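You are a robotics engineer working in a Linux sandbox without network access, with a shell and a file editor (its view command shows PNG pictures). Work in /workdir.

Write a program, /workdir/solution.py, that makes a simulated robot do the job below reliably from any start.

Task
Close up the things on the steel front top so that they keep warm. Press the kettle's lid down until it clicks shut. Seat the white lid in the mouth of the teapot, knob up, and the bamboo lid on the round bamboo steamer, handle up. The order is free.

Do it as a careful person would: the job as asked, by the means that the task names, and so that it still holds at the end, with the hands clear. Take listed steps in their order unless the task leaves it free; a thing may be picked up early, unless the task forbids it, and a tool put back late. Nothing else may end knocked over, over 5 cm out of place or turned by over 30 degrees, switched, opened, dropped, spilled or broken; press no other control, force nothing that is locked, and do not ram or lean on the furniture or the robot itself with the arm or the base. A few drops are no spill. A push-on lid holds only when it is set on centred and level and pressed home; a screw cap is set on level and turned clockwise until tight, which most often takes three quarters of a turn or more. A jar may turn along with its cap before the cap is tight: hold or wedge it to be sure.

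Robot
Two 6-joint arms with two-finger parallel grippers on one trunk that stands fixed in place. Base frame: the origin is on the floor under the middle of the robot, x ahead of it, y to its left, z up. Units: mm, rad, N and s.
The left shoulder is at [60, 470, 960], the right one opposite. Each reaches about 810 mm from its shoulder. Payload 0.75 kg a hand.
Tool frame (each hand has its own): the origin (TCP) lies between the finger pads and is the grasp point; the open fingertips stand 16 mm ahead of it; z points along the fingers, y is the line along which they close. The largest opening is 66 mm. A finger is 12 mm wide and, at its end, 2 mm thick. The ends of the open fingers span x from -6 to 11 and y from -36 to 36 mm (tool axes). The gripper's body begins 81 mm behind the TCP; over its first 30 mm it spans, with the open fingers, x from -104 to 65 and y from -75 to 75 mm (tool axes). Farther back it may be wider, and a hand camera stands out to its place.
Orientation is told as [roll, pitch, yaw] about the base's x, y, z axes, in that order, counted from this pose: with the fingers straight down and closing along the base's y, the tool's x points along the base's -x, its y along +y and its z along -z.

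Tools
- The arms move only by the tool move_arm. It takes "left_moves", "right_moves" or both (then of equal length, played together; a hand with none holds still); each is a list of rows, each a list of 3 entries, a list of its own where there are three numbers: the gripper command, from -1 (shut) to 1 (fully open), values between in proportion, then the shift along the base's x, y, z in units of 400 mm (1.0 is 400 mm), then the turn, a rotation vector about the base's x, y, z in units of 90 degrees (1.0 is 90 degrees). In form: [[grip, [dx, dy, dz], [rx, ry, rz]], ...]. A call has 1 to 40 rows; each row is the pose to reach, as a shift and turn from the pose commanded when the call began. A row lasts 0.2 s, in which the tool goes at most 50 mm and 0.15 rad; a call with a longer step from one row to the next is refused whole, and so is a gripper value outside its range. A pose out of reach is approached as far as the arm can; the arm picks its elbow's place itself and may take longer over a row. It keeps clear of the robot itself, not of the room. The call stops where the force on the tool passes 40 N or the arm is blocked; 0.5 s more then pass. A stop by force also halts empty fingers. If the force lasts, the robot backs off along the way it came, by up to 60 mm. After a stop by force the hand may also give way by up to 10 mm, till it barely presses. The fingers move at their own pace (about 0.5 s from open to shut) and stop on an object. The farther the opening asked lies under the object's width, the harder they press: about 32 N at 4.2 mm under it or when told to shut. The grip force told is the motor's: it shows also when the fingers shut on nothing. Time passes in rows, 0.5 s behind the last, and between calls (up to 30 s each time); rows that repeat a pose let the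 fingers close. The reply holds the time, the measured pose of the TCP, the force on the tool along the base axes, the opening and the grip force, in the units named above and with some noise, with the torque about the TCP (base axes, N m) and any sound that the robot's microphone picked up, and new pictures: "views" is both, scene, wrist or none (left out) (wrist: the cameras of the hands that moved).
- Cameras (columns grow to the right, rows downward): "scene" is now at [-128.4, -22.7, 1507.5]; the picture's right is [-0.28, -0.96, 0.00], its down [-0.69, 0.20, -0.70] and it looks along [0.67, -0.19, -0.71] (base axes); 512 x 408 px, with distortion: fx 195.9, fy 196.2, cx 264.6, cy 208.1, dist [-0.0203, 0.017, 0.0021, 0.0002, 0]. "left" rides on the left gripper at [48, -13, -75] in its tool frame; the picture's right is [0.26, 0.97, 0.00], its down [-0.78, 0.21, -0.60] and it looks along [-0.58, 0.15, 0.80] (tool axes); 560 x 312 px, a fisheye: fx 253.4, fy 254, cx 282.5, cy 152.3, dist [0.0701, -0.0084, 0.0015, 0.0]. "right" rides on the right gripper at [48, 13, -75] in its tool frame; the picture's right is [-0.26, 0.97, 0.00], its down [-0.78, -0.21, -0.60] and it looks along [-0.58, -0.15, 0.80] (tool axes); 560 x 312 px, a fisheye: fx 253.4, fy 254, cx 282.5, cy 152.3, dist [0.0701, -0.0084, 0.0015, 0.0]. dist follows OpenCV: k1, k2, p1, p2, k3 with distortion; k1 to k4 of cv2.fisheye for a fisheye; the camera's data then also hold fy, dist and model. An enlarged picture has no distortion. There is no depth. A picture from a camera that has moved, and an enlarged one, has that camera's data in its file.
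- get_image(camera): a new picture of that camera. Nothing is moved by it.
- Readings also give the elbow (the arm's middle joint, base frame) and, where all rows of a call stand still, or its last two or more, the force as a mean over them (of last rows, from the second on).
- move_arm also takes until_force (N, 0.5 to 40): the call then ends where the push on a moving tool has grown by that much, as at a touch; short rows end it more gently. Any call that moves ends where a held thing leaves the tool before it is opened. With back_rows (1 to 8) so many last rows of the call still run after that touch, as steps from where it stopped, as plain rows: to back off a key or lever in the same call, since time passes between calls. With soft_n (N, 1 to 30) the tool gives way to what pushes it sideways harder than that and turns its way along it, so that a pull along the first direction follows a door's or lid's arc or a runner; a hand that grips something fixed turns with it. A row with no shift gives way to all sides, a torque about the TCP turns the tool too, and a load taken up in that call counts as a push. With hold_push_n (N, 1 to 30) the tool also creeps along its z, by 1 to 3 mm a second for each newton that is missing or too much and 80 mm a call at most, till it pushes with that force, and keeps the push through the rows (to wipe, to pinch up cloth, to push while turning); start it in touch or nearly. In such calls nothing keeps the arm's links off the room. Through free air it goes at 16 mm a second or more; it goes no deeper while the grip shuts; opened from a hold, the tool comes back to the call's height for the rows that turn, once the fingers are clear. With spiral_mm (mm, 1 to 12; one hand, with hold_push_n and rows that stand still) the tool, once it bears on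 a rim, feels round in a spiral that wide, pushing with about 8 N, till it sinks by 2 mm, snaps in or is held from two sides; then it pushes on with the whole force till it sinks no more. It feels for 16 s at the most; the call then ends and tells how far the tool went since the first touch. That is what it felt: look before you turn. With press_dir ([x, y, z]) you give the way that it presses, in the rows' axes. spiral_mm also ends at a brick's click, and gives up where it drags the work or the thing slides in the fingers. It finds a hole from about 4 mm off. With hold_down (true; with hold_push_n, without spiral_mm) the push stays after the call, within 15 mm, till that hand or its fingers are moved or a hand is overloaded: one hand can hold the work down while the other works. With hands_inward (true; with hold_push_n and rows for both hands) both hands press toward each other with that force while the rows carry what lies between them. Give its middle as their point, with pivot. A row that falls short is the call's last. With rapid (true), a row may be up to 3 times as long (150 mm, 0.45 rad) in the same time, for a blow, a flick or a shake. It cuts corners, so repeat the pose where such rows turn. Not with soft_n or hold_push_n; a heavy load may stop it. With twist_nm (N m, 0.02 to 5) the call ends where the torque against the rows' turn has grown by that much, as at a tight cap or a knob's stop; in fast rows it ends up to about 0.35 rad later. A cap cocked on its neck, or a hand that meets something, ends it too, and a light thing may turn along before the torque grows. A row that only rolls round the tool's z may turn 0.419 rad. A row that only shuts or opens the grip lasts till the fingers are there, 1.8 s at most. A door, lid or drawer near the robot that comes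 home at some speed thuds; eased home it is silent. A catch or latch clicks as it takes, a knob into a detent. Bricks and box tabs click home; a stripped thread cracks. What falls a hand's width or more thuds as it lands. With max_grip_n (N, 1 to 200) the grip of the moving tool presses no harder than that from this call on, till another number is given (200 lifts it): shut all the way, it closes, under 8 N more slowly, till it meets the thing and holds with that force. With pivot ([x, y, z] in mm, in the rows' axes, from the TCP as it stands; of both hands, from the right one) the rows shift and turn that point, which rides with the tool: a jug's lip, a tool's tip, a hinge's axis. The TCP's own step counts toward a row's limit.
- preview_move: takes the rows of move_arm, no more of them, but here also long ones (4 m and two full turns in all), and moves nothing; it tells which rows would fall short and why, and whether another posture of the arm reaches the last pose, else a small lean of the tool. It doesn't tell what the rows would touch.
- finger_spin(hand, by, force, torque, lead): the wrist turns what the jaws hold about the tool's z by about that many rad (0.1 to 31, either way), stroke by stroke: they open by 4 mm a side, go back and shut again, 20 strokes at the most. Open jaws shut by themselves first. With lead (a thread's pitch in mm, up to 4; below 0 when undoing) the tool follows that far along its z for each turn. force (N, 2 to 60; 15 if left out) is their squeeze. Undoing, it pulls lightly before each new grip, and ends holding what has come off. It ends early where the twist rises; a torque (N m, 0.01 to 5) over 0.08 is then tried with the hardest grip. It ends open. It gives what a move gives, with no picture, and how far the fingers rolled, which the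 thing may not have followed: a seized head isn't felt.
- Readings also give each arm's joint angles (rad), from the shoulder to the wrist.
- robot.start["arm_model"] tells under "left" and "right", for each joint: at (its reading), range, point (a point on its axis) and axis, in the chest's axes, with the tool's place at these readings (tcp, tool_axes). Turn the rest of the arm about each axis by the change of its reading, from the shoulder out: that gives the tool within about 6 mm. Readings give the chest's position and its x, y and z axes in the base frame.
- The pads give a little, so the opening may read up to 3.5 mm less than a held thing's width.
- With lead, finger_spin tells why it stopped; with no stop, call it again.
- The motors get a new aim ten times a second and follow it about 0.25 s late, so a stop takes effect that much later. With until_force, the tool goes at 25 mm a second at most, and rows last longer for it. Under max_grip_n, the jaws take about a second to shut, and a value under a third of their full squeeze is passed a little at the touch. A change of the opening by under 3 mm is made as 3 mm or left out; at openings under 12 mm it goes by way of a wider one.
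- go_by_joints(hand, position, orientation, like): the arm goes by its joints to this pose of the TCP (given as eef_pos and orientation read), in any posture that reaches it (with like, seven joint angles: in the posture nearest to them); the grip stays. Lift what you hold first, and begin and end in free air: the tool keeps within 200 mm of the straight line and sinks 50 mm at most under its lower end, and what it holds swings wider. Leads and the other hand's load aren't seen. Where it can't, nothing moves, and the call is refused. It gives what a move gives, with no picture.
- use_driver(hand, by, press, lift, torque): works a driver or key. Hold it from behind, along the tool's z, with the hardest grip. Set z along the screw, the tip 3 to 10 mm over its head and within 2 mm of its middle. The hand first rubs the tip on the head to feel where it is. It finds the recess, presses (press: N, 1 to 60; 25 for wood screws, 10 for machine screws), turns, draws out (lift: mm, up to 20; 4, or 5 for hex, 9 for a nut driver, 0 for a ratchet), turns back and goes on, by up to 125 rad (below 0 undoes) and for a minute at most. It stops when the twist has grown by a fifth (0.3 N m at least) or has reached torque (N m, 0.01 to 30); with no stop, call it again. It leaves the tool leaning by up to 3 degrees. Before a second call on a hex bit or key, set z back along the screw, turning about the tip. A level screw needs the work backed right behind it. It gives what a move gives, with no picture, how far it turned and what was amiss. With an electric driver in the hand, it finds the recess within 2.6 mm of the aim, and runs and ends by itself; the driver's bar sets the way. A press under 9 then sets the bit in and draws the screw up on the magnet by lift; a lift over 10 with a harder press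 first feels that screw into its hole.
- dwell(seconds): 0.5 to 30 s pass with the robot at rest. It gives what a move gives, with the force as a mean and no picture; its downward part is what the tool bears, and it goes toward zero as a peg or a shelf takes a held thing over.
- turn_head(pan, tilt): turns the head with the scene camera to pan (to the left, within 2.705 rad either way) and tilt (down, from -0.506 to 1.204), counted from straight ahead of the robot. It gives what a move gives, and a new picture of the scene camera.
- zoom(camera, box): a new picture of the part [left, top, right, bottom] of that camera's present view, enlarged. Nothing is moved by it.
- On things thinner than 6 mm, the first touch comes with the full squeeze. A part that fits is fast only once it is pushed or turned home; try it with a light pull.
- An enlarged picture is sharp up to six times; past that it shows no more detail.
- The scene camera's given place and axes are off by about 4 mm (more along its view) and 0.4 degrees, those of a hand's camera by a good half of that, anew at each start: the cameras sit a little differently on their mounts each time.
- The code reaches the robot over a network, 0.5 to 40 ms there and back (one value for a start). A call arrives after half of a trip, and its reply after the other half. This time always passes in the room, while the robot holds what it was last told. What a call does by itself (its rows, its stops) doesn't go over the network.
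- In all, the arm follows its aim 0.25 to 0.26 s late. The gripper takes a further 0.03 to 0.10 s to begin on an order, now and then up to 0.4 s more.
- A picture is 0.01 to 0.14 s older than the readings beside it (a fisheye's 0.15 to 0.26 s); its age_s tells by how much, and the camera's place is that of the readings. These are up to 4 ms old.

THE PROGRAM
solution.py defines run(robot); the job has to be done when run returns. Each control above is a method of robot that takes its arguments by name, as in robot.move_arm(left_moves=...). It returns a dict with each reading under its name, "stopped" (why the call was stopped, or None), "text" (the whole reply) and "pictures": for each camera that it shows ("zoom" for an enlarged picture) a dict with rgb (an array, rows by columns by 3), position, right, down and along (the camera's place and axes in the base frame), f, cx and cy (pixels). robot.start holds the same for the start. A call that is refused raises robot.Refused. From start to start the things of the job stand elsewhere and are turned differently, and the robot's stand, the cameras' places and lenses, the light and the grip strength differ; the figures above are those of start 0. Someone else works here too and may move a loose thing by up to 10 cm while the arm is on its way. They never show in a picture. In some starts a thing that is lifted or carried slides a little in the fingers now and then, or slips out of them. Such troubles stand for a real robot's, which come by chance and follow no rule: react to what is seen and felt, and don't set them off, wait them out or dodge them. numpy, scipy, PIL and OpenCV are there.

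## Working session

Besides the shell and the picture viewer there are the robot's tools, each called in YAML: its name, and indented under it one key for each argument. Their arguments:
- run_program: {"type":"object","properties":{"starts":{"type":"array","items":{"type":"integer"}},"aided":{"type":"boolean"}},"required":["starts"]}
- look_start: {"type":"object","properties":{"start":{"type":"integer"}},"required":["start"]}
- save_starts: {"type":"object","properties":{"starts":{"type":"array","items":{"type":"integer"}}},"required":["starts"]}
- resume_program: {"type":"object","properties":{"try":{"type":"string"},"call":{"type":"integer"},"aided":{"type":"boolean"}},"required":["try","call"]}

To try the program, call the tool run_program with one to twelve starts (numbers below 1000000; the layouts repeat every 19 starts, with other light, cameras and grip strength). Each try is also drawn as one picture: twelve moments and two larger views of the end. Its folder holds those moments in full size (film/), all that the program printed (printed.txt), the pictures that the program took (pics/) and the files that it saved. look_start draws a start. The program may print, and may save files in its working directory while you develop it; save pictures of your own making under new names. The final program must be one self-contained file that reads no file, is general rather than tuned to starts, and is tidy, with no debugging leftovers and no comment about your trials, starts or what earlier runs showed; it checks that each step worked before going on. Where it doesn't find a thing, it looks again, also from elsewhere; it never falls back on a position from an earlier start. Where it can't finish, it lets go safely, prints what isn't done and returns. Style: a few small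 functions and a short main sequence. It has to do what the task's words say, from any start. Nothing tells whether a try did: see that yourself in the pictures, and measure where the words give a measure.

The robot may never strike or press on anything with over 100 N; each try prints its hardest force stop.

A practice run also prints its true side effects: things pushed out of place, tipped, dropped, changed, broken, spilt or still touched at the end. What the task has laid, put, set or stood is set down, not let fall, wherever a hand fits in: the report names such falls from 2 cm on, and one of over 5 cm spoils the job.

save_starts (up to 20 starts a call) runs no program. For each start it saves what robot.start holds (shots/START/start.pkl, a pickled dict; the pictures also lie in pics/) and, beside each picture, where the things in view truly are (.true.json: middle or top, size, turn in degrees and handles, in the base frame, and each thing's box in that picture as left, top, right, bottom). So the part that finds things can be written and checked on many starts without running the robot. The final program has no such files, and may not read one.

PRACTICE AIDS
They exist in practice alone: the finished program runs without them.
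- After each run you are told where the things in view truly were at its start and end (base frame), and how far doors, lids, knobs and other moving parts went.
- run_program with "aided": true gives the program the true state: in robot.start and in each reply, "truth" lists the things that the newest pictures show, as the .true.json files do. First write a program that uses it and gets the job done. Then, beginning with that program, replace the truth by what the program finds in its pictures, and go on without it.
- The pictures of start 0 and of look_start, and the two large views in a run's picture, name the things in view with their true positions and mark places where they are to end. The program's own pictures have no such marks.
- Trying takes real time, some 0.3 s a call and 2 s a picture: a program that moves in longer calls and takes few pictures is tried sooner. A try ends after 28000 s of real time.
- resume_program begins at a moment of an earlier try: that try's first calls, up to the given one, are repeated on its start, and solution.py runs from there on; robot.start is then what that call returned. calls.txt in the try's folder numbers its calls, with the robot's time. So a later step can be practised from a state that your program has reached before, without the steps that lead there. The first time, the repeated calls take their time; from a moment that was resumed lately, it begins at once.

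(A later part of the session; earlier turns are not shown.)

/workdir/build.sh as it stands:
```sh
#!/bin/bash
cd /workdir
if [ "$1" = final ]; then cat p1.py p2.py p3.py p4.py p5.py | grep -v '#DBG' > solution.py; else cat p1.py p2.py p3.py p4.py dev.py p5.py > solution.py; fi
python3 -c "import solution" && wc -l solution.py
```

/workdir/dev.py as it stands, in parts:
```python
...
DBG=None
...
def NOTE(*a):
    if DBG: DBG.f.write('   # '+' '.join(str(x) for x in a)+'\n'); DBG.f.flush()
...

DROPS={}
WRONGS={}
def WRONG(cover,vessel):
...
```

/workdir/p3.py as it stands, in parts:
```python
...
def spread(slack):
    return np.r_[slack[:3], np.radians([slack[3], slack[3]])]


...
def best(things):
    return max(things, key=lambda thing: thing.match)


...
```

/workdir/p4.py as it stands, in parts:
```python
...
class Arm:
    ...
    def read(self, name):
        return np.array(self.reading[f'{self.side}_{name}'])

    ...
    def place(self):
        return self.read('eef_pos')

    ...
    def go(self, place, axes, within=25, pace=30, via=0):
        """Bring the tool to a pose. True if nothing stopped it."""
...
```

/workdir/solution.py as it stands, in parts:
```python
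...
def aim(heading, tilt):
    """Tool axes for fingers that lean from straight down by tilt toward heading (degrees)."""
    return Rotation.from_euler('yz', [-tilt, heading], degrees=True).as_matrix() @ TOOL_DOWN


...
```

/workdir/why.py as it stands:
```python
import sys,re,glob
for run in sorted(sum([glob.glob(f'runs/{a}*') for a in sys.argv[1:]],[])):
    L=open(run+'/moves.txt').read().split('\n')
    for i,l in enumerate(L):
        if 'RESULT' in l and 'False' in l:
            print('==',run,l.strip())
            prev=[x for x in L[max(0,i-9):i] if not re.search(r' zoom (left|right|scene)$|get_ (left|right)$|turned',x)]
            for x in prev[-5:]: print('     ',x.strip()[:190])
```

```bash
cd /workdir && python3 why.py 025 | cut -c1-200; ./build.sh final && awk 'length>120' solution.py; grep -n "DBG\|NOTE\|SHOW\|TRUE(" solution.py; python3 -m pyflakes solution.py 2>/dev/null; cat solution.py
```

```text
== runs/025_start73 # RESULT False
      # miss [ 0.8 -0.6 -0.3]
      53 move R n6 d[ -0.3 -0.4 -11.3] -> [ 497.1 -442.6 858. ] [ 0 -20 0] F[ 1 -1 7] w45.1
      # miss [ 1.1 -1.4 -0.5]
      54 move R n4 d[0. 0. 0.] -> [ 497.2 -442.7 857.8] [ 0 -20 0] F[3 0 8] w7.3
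      55 move [steamer lid [467, -142, 894]/3] R n25 d[-23.7 299.5 99. ] -> [ 475.3 -145.7 953. ] [ 0 -20 38] F[-2 -1 -1] w0.0 ['stopped in row 25 (right hand): the held thing left the tool; the c
== runs/025_start75 # RESULT False
      16 move [teapot lid [370, 186, 820]/0] L n17 d[ -0.5 0.3 -154.8] -> [269.6 163.5 881.7] [ 1 -45 -15] F[-2 10 5] w65.5
      # c017 teapot lid [350.7 190.3 812.6] lean [-7.5 -0. ] m0.29 off guess [ 2.  52.3 12.6]
      18 move L n4 d[0. 0. 0.] -> [269. 162.1 881.8] [ 1 -45 -16] F[-2 8 4] w44.9
      19 move L n17 d[ 0. 0. 228.2] -> [ 271.4 155. 1102.3] [ 2 -44 -16] F[ 2 -13 6] w44.9
      20 move L n22 d[ 18.6 365. 47.7] -> [ 290.7 524. 1156. ] [ -2 -10 1] F[ 9 5 10] w44.9
== runs/025_start76 # RESULT False
      16 move [teapot lid [361, 70, 820]/0] L n18 d[ 3.3 1.2 -156.9] -> [252.5 23.3 879.1] [ 1 -45 -15] F[-1 13 3] w66.0
      # c017 teapot lid [324.  -11.2 791.6] lean [ 2.  -0.2] m0.16 off guess [-6.2 -8.3 -8.4]
      18 move L n4 d[0. 0. 0.] -> [252.5 22.8 878.8] [ 1 -45 -15] F[-1 14 3] w45.1
      19 move L n18 d[ 0. 0. 231.2] -> [ 255.2 14.7 1096.6] [ 3 -44 -17] F[ 3 -19 6] w45.1
      20 move L n27 d[ 34.8 505.3 53.4] -> [ 291.6 525.4 1166. ] [ -2 -10 1] F[ 9 4 10] w45.1
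== runs/025_start81 # RESULT False
      16 move [teapot lid [435, -35, 820]/0] L n18 d[ 2.1 1.2 -157. ] -> [312. 26.6 879.9] [ 1 -44 -16] F[-2 15 3] w65.8
      # c017 teapot lid [403.6 -35.4 810.4] lean [2.3 0.1] m0.37 off guess [ 11.4 -35.3  10.4]
      18 move L n4 d[0. 0. 0.] -> [311.9 25.8 880.3] [ 1 -45 -16] F[-4 14 2] w44.9
      19 move L n19 d[ 0. 0. 229.7] -> [ 315.1 16. 1095.1] [ 3 -44 -17] F[ 6 -20 6] w44.9
      20 move L n27 d[-25.1 504. 54.9] -> [ 291.8 526.7 1166.9] [ -2 -10 2] F[11 5 12] w44.9
== runs/025_start82 # RESULT False
      49 move [steamer lid [506, -372, 826]/0] R n12 d[ 27. 7.1 -44.8] -> [ 485.9 -345.6 889.3] [ 0 -21 16] F[3 0 6] w44.8
      # c050 steamer lid [ 499.9 -333.5  813.9] lean [-1.2 -7.3] m0.19 off guess [ 4.4  8.  11.7]
      51 move R n4 d[0. 0. 0.] -> [ 485.3 -345.5 888.8] [ 0 -20 16] F[2 0 6] w44.8
      52 move R n18 d[-65.3 0. 221.2] -> [ 424.7 -345. 1101.6] [ 0 -19 16] F[15 5 9] w44.8
      53 move R n17 d[-134.7 -175. 48.4] -> [ 286.5 -520.8 1161.2] [ 0 -12 0] F[ 2 -1 9] w44.8
677 solution.py
"""Shut the kettle, then seat the lids of the teapot and the steamer."""
from dataclasses import dataclass

import cv2
import numpy as np
from scipy.spatial.transform import Rotation

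TOP = 800.0                       # height of the steel top
UP, STILL = np.array([0.0, 0.0, 1.0]), np.zeros(3)
TOOL_DOWN = np.diag([-1.0, 1.0, -1.0])


# ---------------------------------------------------------------- geometry

def spin(vector):
    return Rotation.from_rotvec(vector).as_matrix()


def unit(vectors):
    return vectors / (np.linalg.norm(vectors, axis=-1, keepdims=True) + 1e-12)


def swing(a, b):
    """The rotation vector that takes direction a to direction b."""
    axis = np.cross(a, b)
    return unit(axis) * np.arctan2(np.linalg.norm(axis), a @ b)


def aim(heading, tilt):
    """Tool axes for fingers that lean from straight down by tilt toward heading (degrees)."""
    return Rotation.from_euler('yz', [-tilt, heading], degrees=True).as_matrix() @ TOOL_DOWN


def bearing(vector):
    return np.degrees(np.arctan2(vector[1], vector[0]))


class Shape:
    """A round body given by its (radius, height) profile, with thin parts as wires."""

    def __init__(self, profile, creases=(), wires=()):
        self.profile, self.creases = np.array(profile, float), creases
        self.wires = [np.array(wire, float) for wire in wires]
        self.radius, self.height = self.profile.max(axis=0)
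        section = np.vstack([self.profile, [-5, self.profile[-1, 1]], [-5, self.profile[0, 1]]])
        solid = cv2.fillPoly(np.zeros((1000, 500), np.uint8), [np.int32((section + 10) * 4 + .5)], 1)
        self.solid = cv2.erode(solid, np.ones((5, 5), np.uint8))

    def hides(self, points, eye):
        """Which points the body hides from the eye (all in the body's frame)."""
        rays = points[:, None] + unit(eye - points)[:, None] * np.arange(2, 220, 2.0)[:, None]
        rows = np.clip((rays[..., 2] + 10) * 4 + .5, 0, 999).astype(int)
        cols = np.clip((np.hypot(rays[..., 0], rays[..., 1]) + 10) * 4 + .5, 0, 499).astype(int)
        return self.solid[rows, cols].any(axis=1)

    def rings(self, eye, gap):
        """Points and tangents of the round body's outline and creases."""
        steps = np.diff(self.profile, axis=0)
        normals = unit(steps[:, ::-1] * [1, -1])
        away, toward = np.hypot(*eye[:2]), np.arctan2(eye[1], eye[0])
        rows = []
        for i, ((r, z), (nr, nz)) in enumerate(zip(self.profile, normals)):
            if i and r:
                angles = np.arange(-np.pi, np.pi, gap / r)
                sight = np.stack([away * np.cos(angles) - r, np.full_like(angles, eye[2] - z)])
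                before, after = normals[i - 1:i + 1] @ sight
                seen = (before * after < 0) | ((i in self.creases) & (before > 0))
                rows += [(r, z, a, 0, 0, 1) for a in angles[seen]]
            if nr > 0 and abs(cosine := (r - nz * (eye[2] - z) / nr) / away) < 1:
                count = int(np.linalg.norm(steps[i]) / gap + .7)
                rows += [(*(self.profile[i] + steps[i] * (k + .5) / count), side * np.arccos(cosine), *steps[i], 0)
                         for k in range(count) for side in (1, -1)]
        r, z, angles, dr, dz, around = np.reshape(rows, (-1, 6)).T
        c, s = np.cos(angles + toward), np.sin(angles + toward)
        return np.stack([r * c, r * s, z], 1), np.stack([dr * c - around * s, dr * s + around * c, dz], 1)

    def strands(self, gap):
        """Points and tangents of the wires."""
        rows = [np.r_[a + (b - a) * (k + .5) / count, b - a] for wire in self.wires for a, b in zip(wire, wire[1:])
                for count in [int(np.linalg.norm(b - a) / gap + 1)] for k in range(count)]
        return np.hsplit(np.reshape(rows, (-1, 6)), 2)


class Thing:
    """A shape with the middle of its foot at place, turned by axes; match tells how well a picture bore it out."""

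    def __init__(self, shape, place, axes=np.eye(3), match=0.0):
        self.shape, self.place, self.axes, self.match = shape, np.array(place, float), axes, match

    def at(self, x, y, z):
        return self.place + self.axes @ (x, y, z)

    def local(self, points):
        return (points - self.place) @ self.axes

    def hides(self, points, eye):
        return self.shape.hides(self.local(points), self.local(eye))

    def moved(self, shift, turn=(0, 0, 0)):
        return Thing(self.shape, self.place + shift, spin(turn) @ self.axes)

    def outline(self, eye, gap, body=True, wires=False, behind=()):
        """The visible outline as points and tangents in the base frame."""
        parts = [self.shape.rings(self.local(eye), gap)] * body + [self.shape.strands(gap)] * wires
        points, tangents = (np.vstack(part) @ self.axes.T for part in zip(*parts))
        points += self.place
        for other in (self, *behind):
            seen = ~other.hides(points, eye)
            points, tangents = points[seen], tangents[seen]
        return points, unit(tangents)


STRAP = [(-21, 38), (-16, 49), (-13, 51), (13, 51), (16, 49), (21, 38)]
FINGER = [(-18.9, 37.8, -40), (0, 32.6, 15), (10.4, 32.7, 15), (17, 49, -20)]
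WHITE_LID = Shape([(0, 0), (36.7, 0), (36.7, 7.5), (41.5, 7.5), (42.5, 8.5), (42.2, 10.2), (27.3, 17.8), (15, 21.3),
                   (6.8, 23.2), (5, 26.3), (5.2, 29), (9.3, 33), (9.4, 36), (8.2, 38.8), (6.5, 40), (0, 40)])
TEAPOT = Shape([(0, 0), (42.8, 0), (47.5, 5.5), (59.5, 25.2), (68.5, 46), (70, 68.8), (64.8, 90.2), (58.9, 104.4),
                (43, 115), (42, 118.2), (40.2, 119), (38.5, 117.5), (39.5, 111.8), (60, 70), (0, 10)], creases=[11])
BAMBOO_LID = Shape([(0, 0), (90, 0), (90, 9), (100, 9), (100, 30), (96.3, 31.8), (60, 36), (0, 39)],
                   wires=[[(x, y, z) for x, z in STRAP] for y in (-4, 4)])
STEAMER = Shape([(0, 0), (99, 0), (100, 1), (100, 11.2), (97.6, 12.8), (97.6, 58.5), (100, 59.1), (100, 69.8),
                 (98.5, 71), (92.4, 71), (92, 20), (0, 20)], creases=[2, 3, 4, 7, 9])
KETTLE = Shape([(0, 0), (78, 0), (78, 14), (76, 15), (76, 50), (73, 100), (67, 150), (60, 194), (60, 198), (56, 198),
                (56, 150), (0, 150)], creases=[3],
               wires=[[(0, -60, 190), (0, -94, 193), (0, -112, 186), (0, -122, 171), (0, -133, 74), (0, -122, 50),
                       (0, -78, 28)],
                      [(0, -66, 169), (0, -90, 171), (0, -102, 164), (0, -111, 77), (0, -107, 66), (0, -76, 51)]])
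FINGERS = Shape([(0, 0), (0, 0)], wires=[FINGER, np.multiply(FINGER, (1, -1, 1))])

# ---------------------------------------------------------------- seeing

# How far a thing may be from a guess: along x, y and z (mm), and in tilt (degrees).
STANDING, FIRM, NEAR, ROUGH, LOOSE = (25, 25, 8, .5), (3, 3, 2, .3), (6, 6, 6, 3), (15, 15, 15, 3), (15, 15, 15, 9)


class View:
    """A picture with its camera's pose."""

    def __init__(self, picture, offset=0.0):
        self.picture, self.cache = picture, {}
        self.eye = np.array(picture['position'], float) - offset
        self.axes = np.array([picture['right'], picture['down'], picture['along']], float).T
        self.size = np.array(picture['rgb'].shape[1::-1])

    def project(self, points):
        p = self.picture
        fisheye = p.get('model') == 'fisheye'
        x, y, z = np.moveaxis((points - self.eye) @ self.axes, -1, 0)
        r = np.hypot(x, y) + 1e-9
        bent = np.arctan2(r, z) if fisheye else r / np.maximum(z, 1e-3)
        k1, k2, k3 = p.get('dist', np.zeros(3))[:3]
        bent = bent * (1 + k1 * bent ** 2 + k2 * bent ** 4 + k3 * bent ** 6 * fisheye) / r
        return np.stack([p['cx'] + p['f'] * x * bent, p['cy'] + p.get('fy', p['f']) * y * bent], -1)

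    def scale(self, place):
        """Pixels per millimetre at a place."""
        return self.picture['f'] / np.linalg.norm(place - self.eye)

    def box(self, place, half):
        """The part of the picture that reaches half (mm) round a place."""
        middle, size = np.clip(self.project(place), 0, self.size), half * self.scale(place)
        return [int(v) for v in np.r_[np.maximum(middle - size, 0), np.minimum(middle + size, self.size)]]

    def trace(self, points, tangents):
        """Pixels and unit normals of an outline, and which of them lie in the picture."""
        pixels = self.project(points)
        normals = unit(self.project(points + .1 * tangents) - pixels)[..., ::-1] * [-1, 1]
        return pixels, normals, np.all((pixels > 2) & (pixels < self.size - 3), axis=-1)

    def slopes(self, pixels, normals, blur):
        """The colour slope across and along an outline, in units of the picture's grain."""
        if blur not in self.cache:
            image = cv2.GaussianBlur(np.sqrt(self.picture['rgb'] + np.float32(10)), (0, 0), blur)
            gx, gy = cv2.Sobel(image, -1, 1, 0), cv2.Sobel(image, -1, 0, 1)
            grain = np.median(np.sqrt((gx ** 2 + gy ** 2).sum(-1))) + .1 / blur
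            self.cache[blur] = gx / grain, gy / grain
        gx, gy = (cv2.remap(g, np.float32(pixels), None, cv2.INTER_LINEAR) for g in self.cache[blur])
        nx, ny = np.float32(normals[..., :1]), np.float32(normals[..., 1:])
        return np.linalg.norm(gx * nx + gy * ny, axis=-1), np.linalg.norm(gx * ny - gy * nx, axis=-1)

    def support(self, thing, shifts, blur, **parts):
        """How well edges bear out a thing's outline at each shift."""
        gap = max(thing.shape.radius / 15, 2) if parts.get('body', True) else 2
        points, tangents = thing.outline(self.eye, gap, **parts)
        if not len(points):
            return np.zeros(len(shifts))
        pixels, normals, inside = self.trace(points + shifts[:, None], tangents)
        across, along = self.slopes(pixels, normals, blur)
        votes = np.tanh(np.maximum(across - 2 * along, 0) / 3) * inside
        return votes.sum(-1) / np.sqrt(np.maximum(inside.sum(-1), .6 * len(points)))

    def edges(self, pixels, normals, reach):
        """Offset and weight of the likeliest edge near each outline pixel."""
        offsets = np.arange(-reach, reach + .1, .5)
        probes = pixels[:, None] + normals[:, None] * offsets[:, None]
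        across, along = self.slopes(probes, normals[:, None], 1.2 if reach < 5 else 2.0)
        left, mid, right = across[:, :-2], across[:, 1:-1], across[:, 2:]
        strength = np.maximum(mid - 2 * along[:, 1:-1], 0) * ((mid > left) & (mid >= right))
        best = np.arange(len(pixels)), np.argmax(np.sqrt(strength) * np.exp(-(offsets[1:-1] / reach) ** 2), axis=1)
        shift = np.clip((left - right)[best] / np.minimum((left - 2 * mid + right)[best], -1e-6), -1, 1) / 4
        return offsets[1:-1][best[1]] + shift, np.tanh(strength[best] / 2.5)


def fit(view, guess, slack, state, **parts):
    """Pull a thing's outline onto the picture's edges, beginning at a shift and tilt (state) from the guess."""
    prior = 4 / spread(slack) ** 2
    thing, gap = guess.moved(state[:3], (*state[3:], 0)), max(3 / view.scale(guess.place), 1)
    for reach in (8, 8, 6, 5, 4, 3, 2.5, 2, 2):
        points, tangents = thing.outline(view.eye, gap, **parts)
        pixels, normals, inside = view.trace(points, tangents)
        if inside.sum() < 20:
            return guess.moved(0)
        points, pixels, normals = points[inside], pixels[inside], normals[inside]
        offsets, weights = view.edges(pixels, normals, reach)
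        pull = np.stack([((view.project(points + .01 * e) - pixels) * normals).sum(1) * 100 for e in np.eye(3)], 1)
        jacobian = np.hstack([pull, np.cross(points - thing.place, pull)[:, :2]])
        step = np.zeros(5)
        for _ in range(5):
            weighted = jacobian.T * weights / (1 + ((offsets - jacobian @ step) * 4 / reach) ** 2)
            step = np.linalg.solve(weighted @ jacobian + np.diag(prior), weighted @ offsets - prior * state)
        state = state + step
        thing = guess.moved(state[:3], (*state[3:], 0))
        thing.match = (weights * (abs(offsets - jacobian @ step) < 1.2)).sum() / max(len(points), .6 * len(inside))
    return thing


def spread(slack):
    return np.r_[slack[:3], np.radians([slack[3], slack[3]])]


def grid(half, step):
    line = np.arange(-half, half + step / 2, step)
    return np.array([(x, y, 0) for x in line for y in line])


def peaks(places, scores, apart, count):
    """The indices of the best scores at places that lie apart."""
    chosen = []
    for _ in range(count):
        chosen.append(np.argmax(scores))
< truncated lines 273-374 >
..., pace, pace, 16])

    def go(self, place, axes, within=25, pace=30, via=0):
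        """Bring the tool to a pose. True if nothing stopped it."""
        for _ in range(3):
            if not self.hop(*np.split(self.way(place, axes), 2), pace, via):
                return False
            if np.linalg.norm(place - self.place) < within:
                break
            via = 0
        return True

    def grip(self, opening):
        self.opening = opening
        self.step(STILL, 1)

    def park(self):
        """Rise clear of the things and wait at the side, out of the head's view."""
        if self.place[2] < 1080:
            self.go(np.r_[min(self.place[0], 420), self.place[1], 1110], self.axes, 40)
        if np.linalg.norm((place := np.array([290, 520 * self.sign, 1150])) - self.place) > 40:
            self.go(place, aim(0, 10), 40)

    def view(self):
        self.wide = View(self.robot.get_image(camera=self.side)['pictures'][self.side], self.axes @ self.mount)
        return self.wide

    def zoom(self, vessel):
        """An enlarged picture of a vessel's mouth."""
        box = self.wide.box(vessel.at(0, 0, vessel.shape.height), vessel.shape.radius * .7 + 60)
        return View(self.robot.zoom(camera=self.side, box=box)['pictures']['zoom'], self.axes @ self.mount)


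class Head:
    """The scene camera."""

    def __init__(self, robot):
        self.robot, self.wide, self.last_seen = robot, View(robot.start['pictures']['scene']), {}

    def glances(self):
        """Look at the top, and each time round from a new angle."""
        for pan in (-.1, .25, -.45):
            self.wide = View(self.robot.turn_head(pan=pan, tilt=.8)['pictures']['scene'])
            yield pan

    def inspect(self, guesses, half=15, slack=STANDING):
        """Fit a thing in an enlarged picture of where it is thought to be."""
        shape = guesses[0].shape
        middles = np.array([guess.at(0, 0, shape.height / 2) for guess in guesses])
        size = np.ptp(middles, axis=0).max() / 2 + max(shape.radius, shape.height * .8) * 1.3 + 45
        view = View(self.robot.zoom(camera='scene', box=self.wide.box(middles.mean(0), size))['pictures']['zoom'])
        thing = seek(view, guesses, half, slack)
        height = min(guesses, key=lambda guess: np.linalg.norm(guess.place - thing.place)).place[2]
        ray = thing.at(0, 0, shape.height / 2) - view.eye
        thing.place += ray * (height - thing.place[2]) / ray[2]     # the height is surer than the distance seen
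        return turned(view, thing) if shape.wires else thing

    def find(self, shape, enough, behind=()):
        """The best fit of a shape that stands on the top; the search ends at a match that is good enough."""
        tiles = [np.array([x, y, TOP]) for x in (370, 590) for y in range(-550, 551, 220)]
        shifts, found = grid(110, 5), []
        scores = np.hstack([self.wide.support(Thing(shape, tile), shifts, .8) for tile in tiles])
        places = np.vstack([tile + shifts for tile in tiles])
        for other in behind:
            scores[other.hides(places + 5 * UP, self.wide.eye)] = 0
        for spot in [*places[peaks(places, scores, 50, 4)], *self.last_seen.get(shape, [])]:
            found.append(self.inspect([Thing(shape, spot)]))
            if found[-1].match > enough:
                self.last_seen[shape] = [found[-1].place]
                break
        return best(found)


# ---------------------------------------------------------------- the job

PINCH = np.array([3.5, 0, 7])     # the middle of the fingers' gripping faces, in tool axes
FINGERTIP = np.array([5, 0, 15])
HINGE = np.array([0, -62, 199])   # of the kettle's lid, in the kettle's frame


@dataclass
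class Cover:
    """A lid with its vessel; heights count from the foot of each."""
    lid: Shape
    vessel: Shape
    handle: float                 # height of the knob or strap
    width: float                  # what the grip reads on it
    seat: float                   # height of the seated lid in the vessel
    standoff: float               # distance of the watching camera
    perches: list                 # how a fallen lid can rest on or against the vessel: radius, height, outward tilt


TEAPOT_COVER = Cover(WHITE_LID, TEAPOT, 36, 18, 110.5, 290, [(3, 113, -5), (10, 114, -15), (20, 118, 0)])
STEAMER_COVER = Cover(BAMBOO_LID, STEAMER, 50, 7.5, 63.5, 390,
                      [(15, 67, -2), (50, 67, -2), (85, 67, -2), (120, 55, 37), (150, 44, 29), (180, 35, 23)])


def shut_kettle(head, arm):
    """Push the lid over along its arc with shut fingers and press it down beside its knob."""
    for _ in head.glances():
        if (kettle := head.find(KETTLE, .3)).match > .25:
            break
    else:
        return False
    near = -np.sign(kettle.axes[0, 0])
    axes = aim(bearing(-near * kettle.axes[:, 0]), 35)
    arc = [kettle.at(*(HINGE + [30 * near, 80 * np.cos(angle), 80 * np.sin(angle)])) - axes @ FINGERTIP
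           for angle in np.radians([115, 80, 50, 25])]
    arm.opening = 0
    if not (arm.go(arc[0] + [-60, 0, 80], axes) and arm.go(arc[0], axes, 6, 20)):
        return False
    if np.linalg.norm(head.inspect([kettle]).place - kettle.place) > 12:
        return False
    if arm.move([np.r_[place - arc[0], STILL] for place in arc[1:]], [12, 12, 12]):
        arm.step(-55 * UP, 4, until_force=14)
    arm.hop([-30, 0, 80])
    return arm.clicked


def survey(head, cover):
    """Find a vessel and the likely poses of its lid, which may stand on the top or rest on the vessel."""
    outward = [np.array([np.cos(angle), np.sin(angle), 0]) for angle in np.radians(range(0, 360, 20))]
    for _ in head.glances():
        vessel = head.find(cover.vessel, .5)
        lids = [head.find(cover.lid, .65, behind=[vessel])]
        if lids[0].match < .65:
            perches = [Thing(cover.lid, vessel.place + r * out + z * UP, spin(np.cross(UP, out) * np.radians(tilt)))
                       for r, z, tilt in cover.perches for out in outward]
            lids.append(head.inspect([head.inspect(perches, .3 * cover.lid.radius, LOOSE)], 8, NEAR))
        if vessel.match > .24 and best(lids).match > .48:
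            return vessel, sorted((lid for lid in lids if lid.match > .48), key=lambda lid: -lid.match)
    return None, []


def postures(arm, cover, vessel, lid):
    """The tool's axes for taking the lid, were it level, and for seating it."""
    if cover.lid.wires:
        level = spin(swing(lid.axes[:, 2], UP)) @ lid.axes
        return aim((bearing(level[:, 0]) + 55) % 180 - 55, 20), aim(bearing(vessel.place - arm.shoulder), 20)
    hover = vessel.at(0, 0, vessel.shape.height + 70) - arm.shoulder
    tilt = next((t for t in range(45, 55) if np.linalg.norm(hover - 200 * aim(-15, t)[:, 2]) < 555), 55)
    return aim(-15, tilt), aim(-15, tilt)


def pick(arm, cover, lid, axes):
    """Close in on the lid's handle by the hand's own camera and grip it."""
    def station(back, up):
        return lid.at(0, 0, cover.handle + up) - axes @ (PINCH + back * np.array([-.3, 0, .95]))

    arm.opening = 66
    arm.go(np.r_[station(90, 0)[:2], 1040], axes)
    for back, up, slack in [(90, 0, ROUGH), (15, 18, NEAR)] + [(0, 12, NEAR)] * 3:
        if not arm.go(station(back, up), axes, 10 if back else 3, 20):
            return False
        lid = seek(arm.view(), scatter(lid, slack, slack[0] * 2), slack[0] * 1.5, slack, wires=True)
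        if lid.match < .4:
            return False
        arm.opening, miss = 45, station(0, 12) - arm.place
        if not back and np.linalg.norm(np.cross(miss, lid.axes[:, 2])) < 2.5:
            break
    arm.step(lid.axes[:, 2] * (lid.axes[:, 2] @ miss - 11), 4)
    arm.grip(0)
    return abs(arm.read('grip_width') - cover.width) < 4


def watch(watcher, cover, vessel, extra=0):
    """Take a picture from where the vessel's rim shows clear of the fingers."""
    rim = vessel.at(0, 0, vessel.shape.height)
    axes = aim(bearing(rim - watcher.shoulder), 43)
    camera = rim - axes @ unit(np.array([-.34, .13 * watcher.sign, .93])) * (cover.standoff + extra)
    watcher.opening = 66
    watcher.go(camera + axes @ (-48, 13 * watcher.sign, 75), axes)
    return watcher.view()


def follow(watcher, cover, vessel):
    """Look from farther off for a vessel that may have been moved."""
    seen = seek(watch(watcher, cover, vessel, 150), scatter(vessel, (80, 80, 5, 1), 80), 30, ROUGH)
    seen = seek(watcher.zoom(seen), scatter(seen, ROUGH, 30), 15, ROUGH)
    return Thing(cover.vessel, np.r_[seen.place[:2], TOP]) if seen.match > .33 else vessel


class Fitting:
    """A held lid over its vessel, as the camera of the other hand sees the two."""

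    def __init__(self, arm, watcher, cover, vessel):
        self.arm, self.watcher, self.cover = arm, watcher, cover
        lid = Thing(cover.lid, arm.place + arm.axes @ PINCH - cover.handle * UP)
        seen = seek(watch(watcher, cover, vessel), scatter(vessel, ROUGH, 8), 30, ROUGH, behind=[lid])
        self.lid = lid.moved(seen.place - vessel.place)
        self.vessel = seek(watcher.zoom(seen), scatter(seen, ROUGH, 30), 15, ROUGH, behind=[self.lid])

    @property
    def offset(self):
        """The lid's place, counted from its seat."""
        return self.vessel.local(self.lid.place) - self.cover.seat * UP

    @property
    def lean(self):
        return swing(self.vessel.axes[:, 2], self.lid.axes[:, 2])

    @property
    def seated(self):
        return self.offset[2] < 2.2 and np.linalg.norm(self.lean) < .065 and np.hypot(*self.offset[:2]) < 7

    def sight(self, slacks=(NEAR,)):
        """Fit both in a new picture. True if it bears them out; if not, they stay where they were thought to be."""
        view = self.watcher.zoom(self.vessel)
        floor = self.vessel.at(0, 0, self.cover.seat + min(self.offset[2] - 6, 4))[2]     # an open mouth mimics a lid
        lid = best(seek(view, scatter(self.lid, slack, slack[3] * 6), slack[0] * 1.3, slack, floor,
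                        behind=[self.vessel]) for slack in slacks)
        vessel = seek(view, [self.vessel], 5, FIRM, behind=[lid])
        if seen := lid.match > .4 and vessel.match > .3:
            self.lid, self.vessel = lid, vessel
        return seen

    def centre(self, goal):
        """Bring the lid level to an offset from its seat."""
        for _ in range(7):
            miss, turn = goal - self.offset, -self.lean * (np.linalg.norm(self.lean) > .025)
            if np.hypot(*miss[:2]) < 1.8 and abs(miss[2]) < 6 and np.linalg.norm(turn) < .04:
                return True
            before, sweep = self.arm.place, np.cross(turn, self.cover.handle * UP)
            moved = self.arm.hop(self.vessel.axes @ miss + sweep, turn, 8)
            self.lid = self.lid.moved(self.arm.place - before - sweep, turn)
            if not (moved and self.arm.holding and self.sight()):
                break
        return False

    def lower(self):
        """Let the lid down until it bears, and see how it lies."""
        before = self.arm.place
        moved = self.arm.step(-(self.offset[2] + 4) * UP, 3)
        self.lid = self.lid.moved(self.arm.place - before)
        self.sight()
        return moved and self.arm.holding

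    def release(self):
        """Press the lid home, let go, and see that it stays seated."""
        self.arm.move([np.zeros(6)] * 5, [1] * 5, hold_push_n=12, press_dir=[0, 0, -1])
        self.arm.grip(40)
        self.arm.hop(25 * UP - 25 * self.arm.axes[:, 2], pace=10)
        return self.sight() and self.seated

    def seat(self):
        """Lower the lid into the mouth; where it bears on the rim, try again a little nearer or farther."""
        if self.vessel.match < .35 or not self.sight((NEAR, LOOSE)):
            return False
        clear = (self.vessel.shape.height - self.cover.seat + 9) * UP
        ahead = unit(self.vessel.local(self.watcher.wide.eye) * [1, 1, 0])
        for bias in (0, 0, 2.5, -2.5):
            if not (self.centre(clear + bias * ahead) and self.lower()):
                return False
            if self.seated:
                return self.release()
        return False


def put_back(arm, place, axes):
    """Set a held lid down where it was taken from."""
    high = max(arm.place[2], place[2]) + 25
    for stop, within in (np.r_[arm.place[:2], high], 15), (np.r_[place[:2], high], 8), (place + 12 * UP, 3):
        arm.go(stop, axes, within, 20)
        if not arm.holding:
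            return
    arm.step(place - arm.place - 2 * UP, 3)
    arm.grip(45)


def draw_out(arm, lid, vessel):
    """Draw a held lid away from a vessel that it would graze on its way up."""
    away = (lid.place - vessel.place) * [1, 1, 0]
    lack = vessel.shape.radius + lid.shape.radius + 15 - np.linalg.norm(away)
    if lack > 0 and lid.place[2] < TOP + 10:
        arm.hop(lack * unit(away) + 12 * UP, pace=10)


def carry(arm, watcher, cover, vessel, level, axes):
    """Lift the held lid level, bring it over its vessel and seat it."""
    above = (vessel.shape.height + cover.handle + 28) * UP - axes @ PINCH
    for _ in range(3):
        lane = min(arm.place[1], vessel.place[1] + 50)     # clear of the kettle's handle, on the left
        lift = arm.way(np.array([arm.place[0], lane, TOP + above[2]]), level)
        if not (arm.go(vessel.place + above, axes, 15, via=lift) and arm.holding):
            return False
        done = Fitting(arm, watcher, cover, vessel).seat()
        if not arm.holding:
            return done
        vessel, level = follow(watcher, cover, vessel), axes
    return False


def put_on(head, arm, watcher, cover):
    """Take the lid with one hand and seat it under the eye of the other."""
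    vessel, lids = survey(head, cover)
    for lid in lids:
        level, axes = postures(arm, cover, vessel, lid)
        if pick(arm, cover, lid, spin(swing(UP, lid.axes[:, 2])) @ level):
            break
        arm.grip(45)
        arm.park()
    else:
        return False
    taken = arm.place, arm.axes
    try:
        draw_out(arm, lid, vessel)
        return arm.holding and carry(arm, watcher, cover, vessel, level, axes)
    finally:
        watcher.park()
        if arm.holding:
            put_back(arm, *taken)


def attempt(robot, job, arms):
    """Try a job once, and leave both hands parked."""
    try:
        done = job()
        return done
    except robot.Refused as refusal:
        print('Refused:', refusal)
        return False
    finally:
        for arm in arms:
            arm.park()


def run(robot):
    head, left, right = Head(robot), Arm(robot, 'left'), Arm(robot, 'right')
    jobs = {"the kettle's lid": lambda: shut_kettle(head, left),
            "the teapot's lid": lambda: put_on(head, left, right, TEAPOT_COVER),
            "the steamer's lid": lambda: put_on(head, right, left, STEAMER_COVER)}
    left.park()
    right.park()
    for name, job in jobs.items():
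        if not any(attempt(robot, job, (left, right)) for _ in range(10)):
            print('Not done:', name)
```

```bash
cd /workdir && python3 - <<'E'
s=open('p5.py').read()
s=s.replace("""        done = job()
        NOTE('RESULT', done)  #DBG
        print(done)  #DBG
        return done
""","""        job = TOLD(job)  #DBG
        return job()
""")
open('p5.py','w').write(s)
s=open('dev.py').read()
s=s.replace("DROPS={}\n","""def TOLD(job):
    def told():
        done=job(); NOTE('RESULT',done); print(done); return done
    return told
DROPS={}
""")
open('dev.py','w').write(s)
s=open('p3.py').read()
s=s.replace("""        best = np.arange(len(pixels)), np.argmax(np.sqrt(strength) * np.exp(-(offsets[1:-1] / reach) ** 2), axis=1)
        shift = np.clip((left - right)[best] / np.minimum((left - 2 * mid + right)[best], -1e-6), -1, 1) / 4
        return offsets[1:-1][best[1]] + shift, np.tanh(strength[best] / 2.5)
""","""        peak = np.arange(len(pixels)), np.argmax(np.sqrt(strength) * np.exp(-(offsets[1:-1] / reach) ** 2), axis=1)
        shift = np.clip((left - right)[peak] / np.minimum((left - 2 * mid + right)[peak], -1e-6), -1, 1) / 4
        return offsets[1:-1][peak[1]] + shift, np.tanh(strength[peak] / 2.5)
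""")
s=s.replace("def spread(slack):\n",'def spread(slack):\n    """A slack as three shifts (mm) and two tilts (rad)."""\n')
open('p3.py','w').write(s)
s=open('p2.py').read()
open('p2.py','w').write(s.rstrip('\n')+'\n\n\n')
s=open('p4.py').read()
s=s.replace("""        if self.place[2] < 1080:
            self.go(np.r_[min(self.place[0], 420), self.place[1], 1110], self.axes, 40)
        if np.linalg.norm((place := np.array([290, 520 * self.sign, 1150])) - self.place) > 40:
            self.go(place, aim(0, 10), 40)
""","""        aside = np.array([290, 520 * self.sign, 1150])
        if self.place[2] < 1080:
            self.go(np.r_[min(self.place[0], 420), self.place[1], 1110], self.axes, 40)
        if np.linalg.norm(aside - self.place) > 40:
            self.go(aside, aim(0, 10), 40)
""")
open('p4.py','w').write(s)
E
./build.sh && ./build.sh final && awk 'length>120' solution.py; grep -n -B3 -A1 "^# ------" solution.py; sed -n 268,380p solution.py; tail -28 solution.py; cp solution.py old/final_026.py; md5sum solution.py
```

```text
751 solution.py
679 solution.py
10-TOOL_DOWN = np.diag([-1.0, 1.0, -1.0])
11-
12-
13:# ---------------------------------------------------------------- geometry
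14-
--
128-FINGERS = Shape([(0, 0), (0, 0)], wires=[FINGER, np.multiply(FINGER, (1, -1, 1))])
129-
130-
131:# ---------------------------------------------------------------- seeing
132-
--
277-    return found
278-
279-
280:# ---------------------------------------------------------------- the robot
281-
--
415-        return best(found)
416-
417-
418:# ---------------------------------------------------------------- the job
419-
    return found


def turned(view, thing):
    """The thing, turned about its own axis so that its wires fit the picture."""
    turns = [thing.moved(0, thing.axes[:, 2] * angle) for angle in np.radians(np.arange(0, 360, 4))]
    scores = [view.support(turn, grid(3, 1.5), 1.2, body=False, wires=True).max() for turn in turns]
    found = turns[np.argmax(scores)]
    found.match = thing.match
    return found


# ---------------------------------------------------------------- the robot

class Arm:
    """One arm with its hand camera."""

    PLAY = np.array([12, 65, 0, 45, 15, 25, 15]) / 1000     # a little over each joint's dead band (rad)

    def __init__(self, robot, side):
        self.robot, self.side, self.sign = robot, side, 1 if side == 'left' else -1
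        self.shoulder = np.array([60, 470 * self.sign, 960])
        self.reading, self.opening, self.clicked = robot.start, 66, False
        self.wide = View(robot.start['pictures'][side])
        fingers = seek(self.wide, [Thing(FINGERS, self.place, self.axes)], 7, (5, 5, 5, .05), wires=True)
        self.mount = (fingers.place - self.place) @ self.axes * (fingers.match > .5)    # the camera's error of place

    def read(self, name):
        return np.array(self.reading[f'{self.side}_{name}'])

    @property
    def place(self):
        return self.read('eef_pos')

    @property
    def axes(self):
        return Rotation.from_euler('xyz', self.read('orientation')).as_matrix() @ TOOL_DOWN

    @property
    def holding(self):
        return self.opening == 0 and self.read('grip_width') > 3

    def takeup(self):
        """The upward shift and turn of the tool that carries every joint back across its dead band."""
        model, now, poses = self.robot.start['arm_model'][self.side], self.read('joint angles'), []
        roll = np.copysign(1, now[4])
        for angles in (now, now - self.PLAY * [1, 1, 1, 1, roll, -1, -roll]):
            turn, origin = np.eye(3), np.zeros(3)
            for angle, at, point, axis in zip(angles, model['at'], model['point'], model['axis']):
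                joint = spin(np.array(axis) * (angle - at))
                turn, origin = turn @ joint, origin + turn @ (point - joint @ point)
            poses.append((origin + turn @ model['tcp'], turn))
        return np.r_[poses[1][0] - poses[0][0], Rotation.from_matrix(poses[1][1] @ poses[0][1].T).as_rotvec()]

    def move(self, stops, paces, **options):
        """Go through shifts and turns from the present command and come to rest. True if nothing stopped it."""
        rows = []
        for a, b, pace in zip([np.zeros(6), *stops], stops, paces):
            count = max(np.linalg.norm((b - a)[:3]) / pace, np.linalg.norm((b - a)[3:]) / .11, 1)
            rows += list(np.linspace(a, b, min(int(np.ceil(count)), 26) + 1)[1:])
        moves = [[self.opening / 33 - 1, (row[:3] / 400).tolist(), (row[3:] / (np.pi / 2)).tolist()]
                 for row in rows + rows[-1:] * 3]
        self.reading = self.robot.move_arm(**{f'{self.side}_moves': moves[:40]}, **options)
        self.clicked |= 'click' in self.reading['text']
        return not self.reading['stopped']

    def step(self, shift, pace, **options):
        return self.move([np.r_[shift, STILL]], [pace], **options)

    def way(self, place, axes):
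        """The shift and turn that lead to a pose."""
        return np.r_[place - self.place, Rotation.from_matrix(axes @ self.axes.T).as_rotvec()]

    def hop(self, shift, turn=STILL, pace=30, via=0):
        """Shift and turn the tool, arriving from above, so that the joints always end at one side of their play."""
        takeup, move = self.takeup(), np.r_[shift, turn]
        return self.move([takeup + via, takeup + move, takeup + move, move], [22, pace, pace, 16])

    def go(self, place, axes, within=25, pace=30, via=0):
        """Bring the tool to a pose. True if nothing stopped it."""
        for _ in range(3):
            if not self.hop(*np.split(self.way(place, axes), 2), pace, via):
                return False
            if np.linalg.norm(place - self.place) < within:
                break
            via = 0
        return True

    def grip(self, opening):
        self.opening = opening
        self.step(STILL, 1)

    def park(self):
        """Rise clear of the things and wait at the side, out of the head's view."""
        aside = np.array([290, 520 * self.sign, 1150])
        if self.place[2] < 1080:
            self.go(np.r_[min(self.place[0], 420), self.place[1], 1110], self.axes, 40)
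        if np.linalg.norm(aside - self.place) > 40:
            self.go(aside, aim(0, 10), 40)

    def view(self):
        self.wide = View(self.robot.get_image(camera=self.side)['pictures'][self.side], self.axes @ self.mount)
        return self.wide

    def zoom(self, vessel):
        """An enlarged picture of a vessel's mouth."""
        box = self.wide.box(vessel.at(0, 0, vessel.shape.height), vessel.shape.radius * .7 + 60)
        return View(self.robot.zoom(camera=self.side, box=box)['pictures']['zoom'], self.axes @ self.mount)


class Head:
    """The scene camera."""

    finally:
        watcher.park()
        if arm.holding:
            put_back(arm, *taken)


def attempt(robot, job, arms):
    """Try a job once, and leave both hands parked."""
    try:
        return job()
    except robot.Refused as refusal:
        print('Refused:', refusal)
        return False
    finally:
        for arm in arms:
            arm.park()


def run(robot):
    head, left, right = Head(robot), Arm(robot, 'left'), Arm(robot, 'right')
    jobs = {"the kettle's lid": lambda: shut_kettle(head, left),
            "the teapot's lid": lambda: put_on(head, left, right, TEAPOT_COVER),
            "the steamer's lid": lambda: put_on(head, right, left, STEAMER_COVER)}
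    left.park()
    right.park()
    for name, job in jobs.items():
        if not any(attempt(robot, job, (left, right)) for _ in range(10)):
            print('Not done:', name)
dfc0aa1052478494ba958335b03b85bf  solution.py
```

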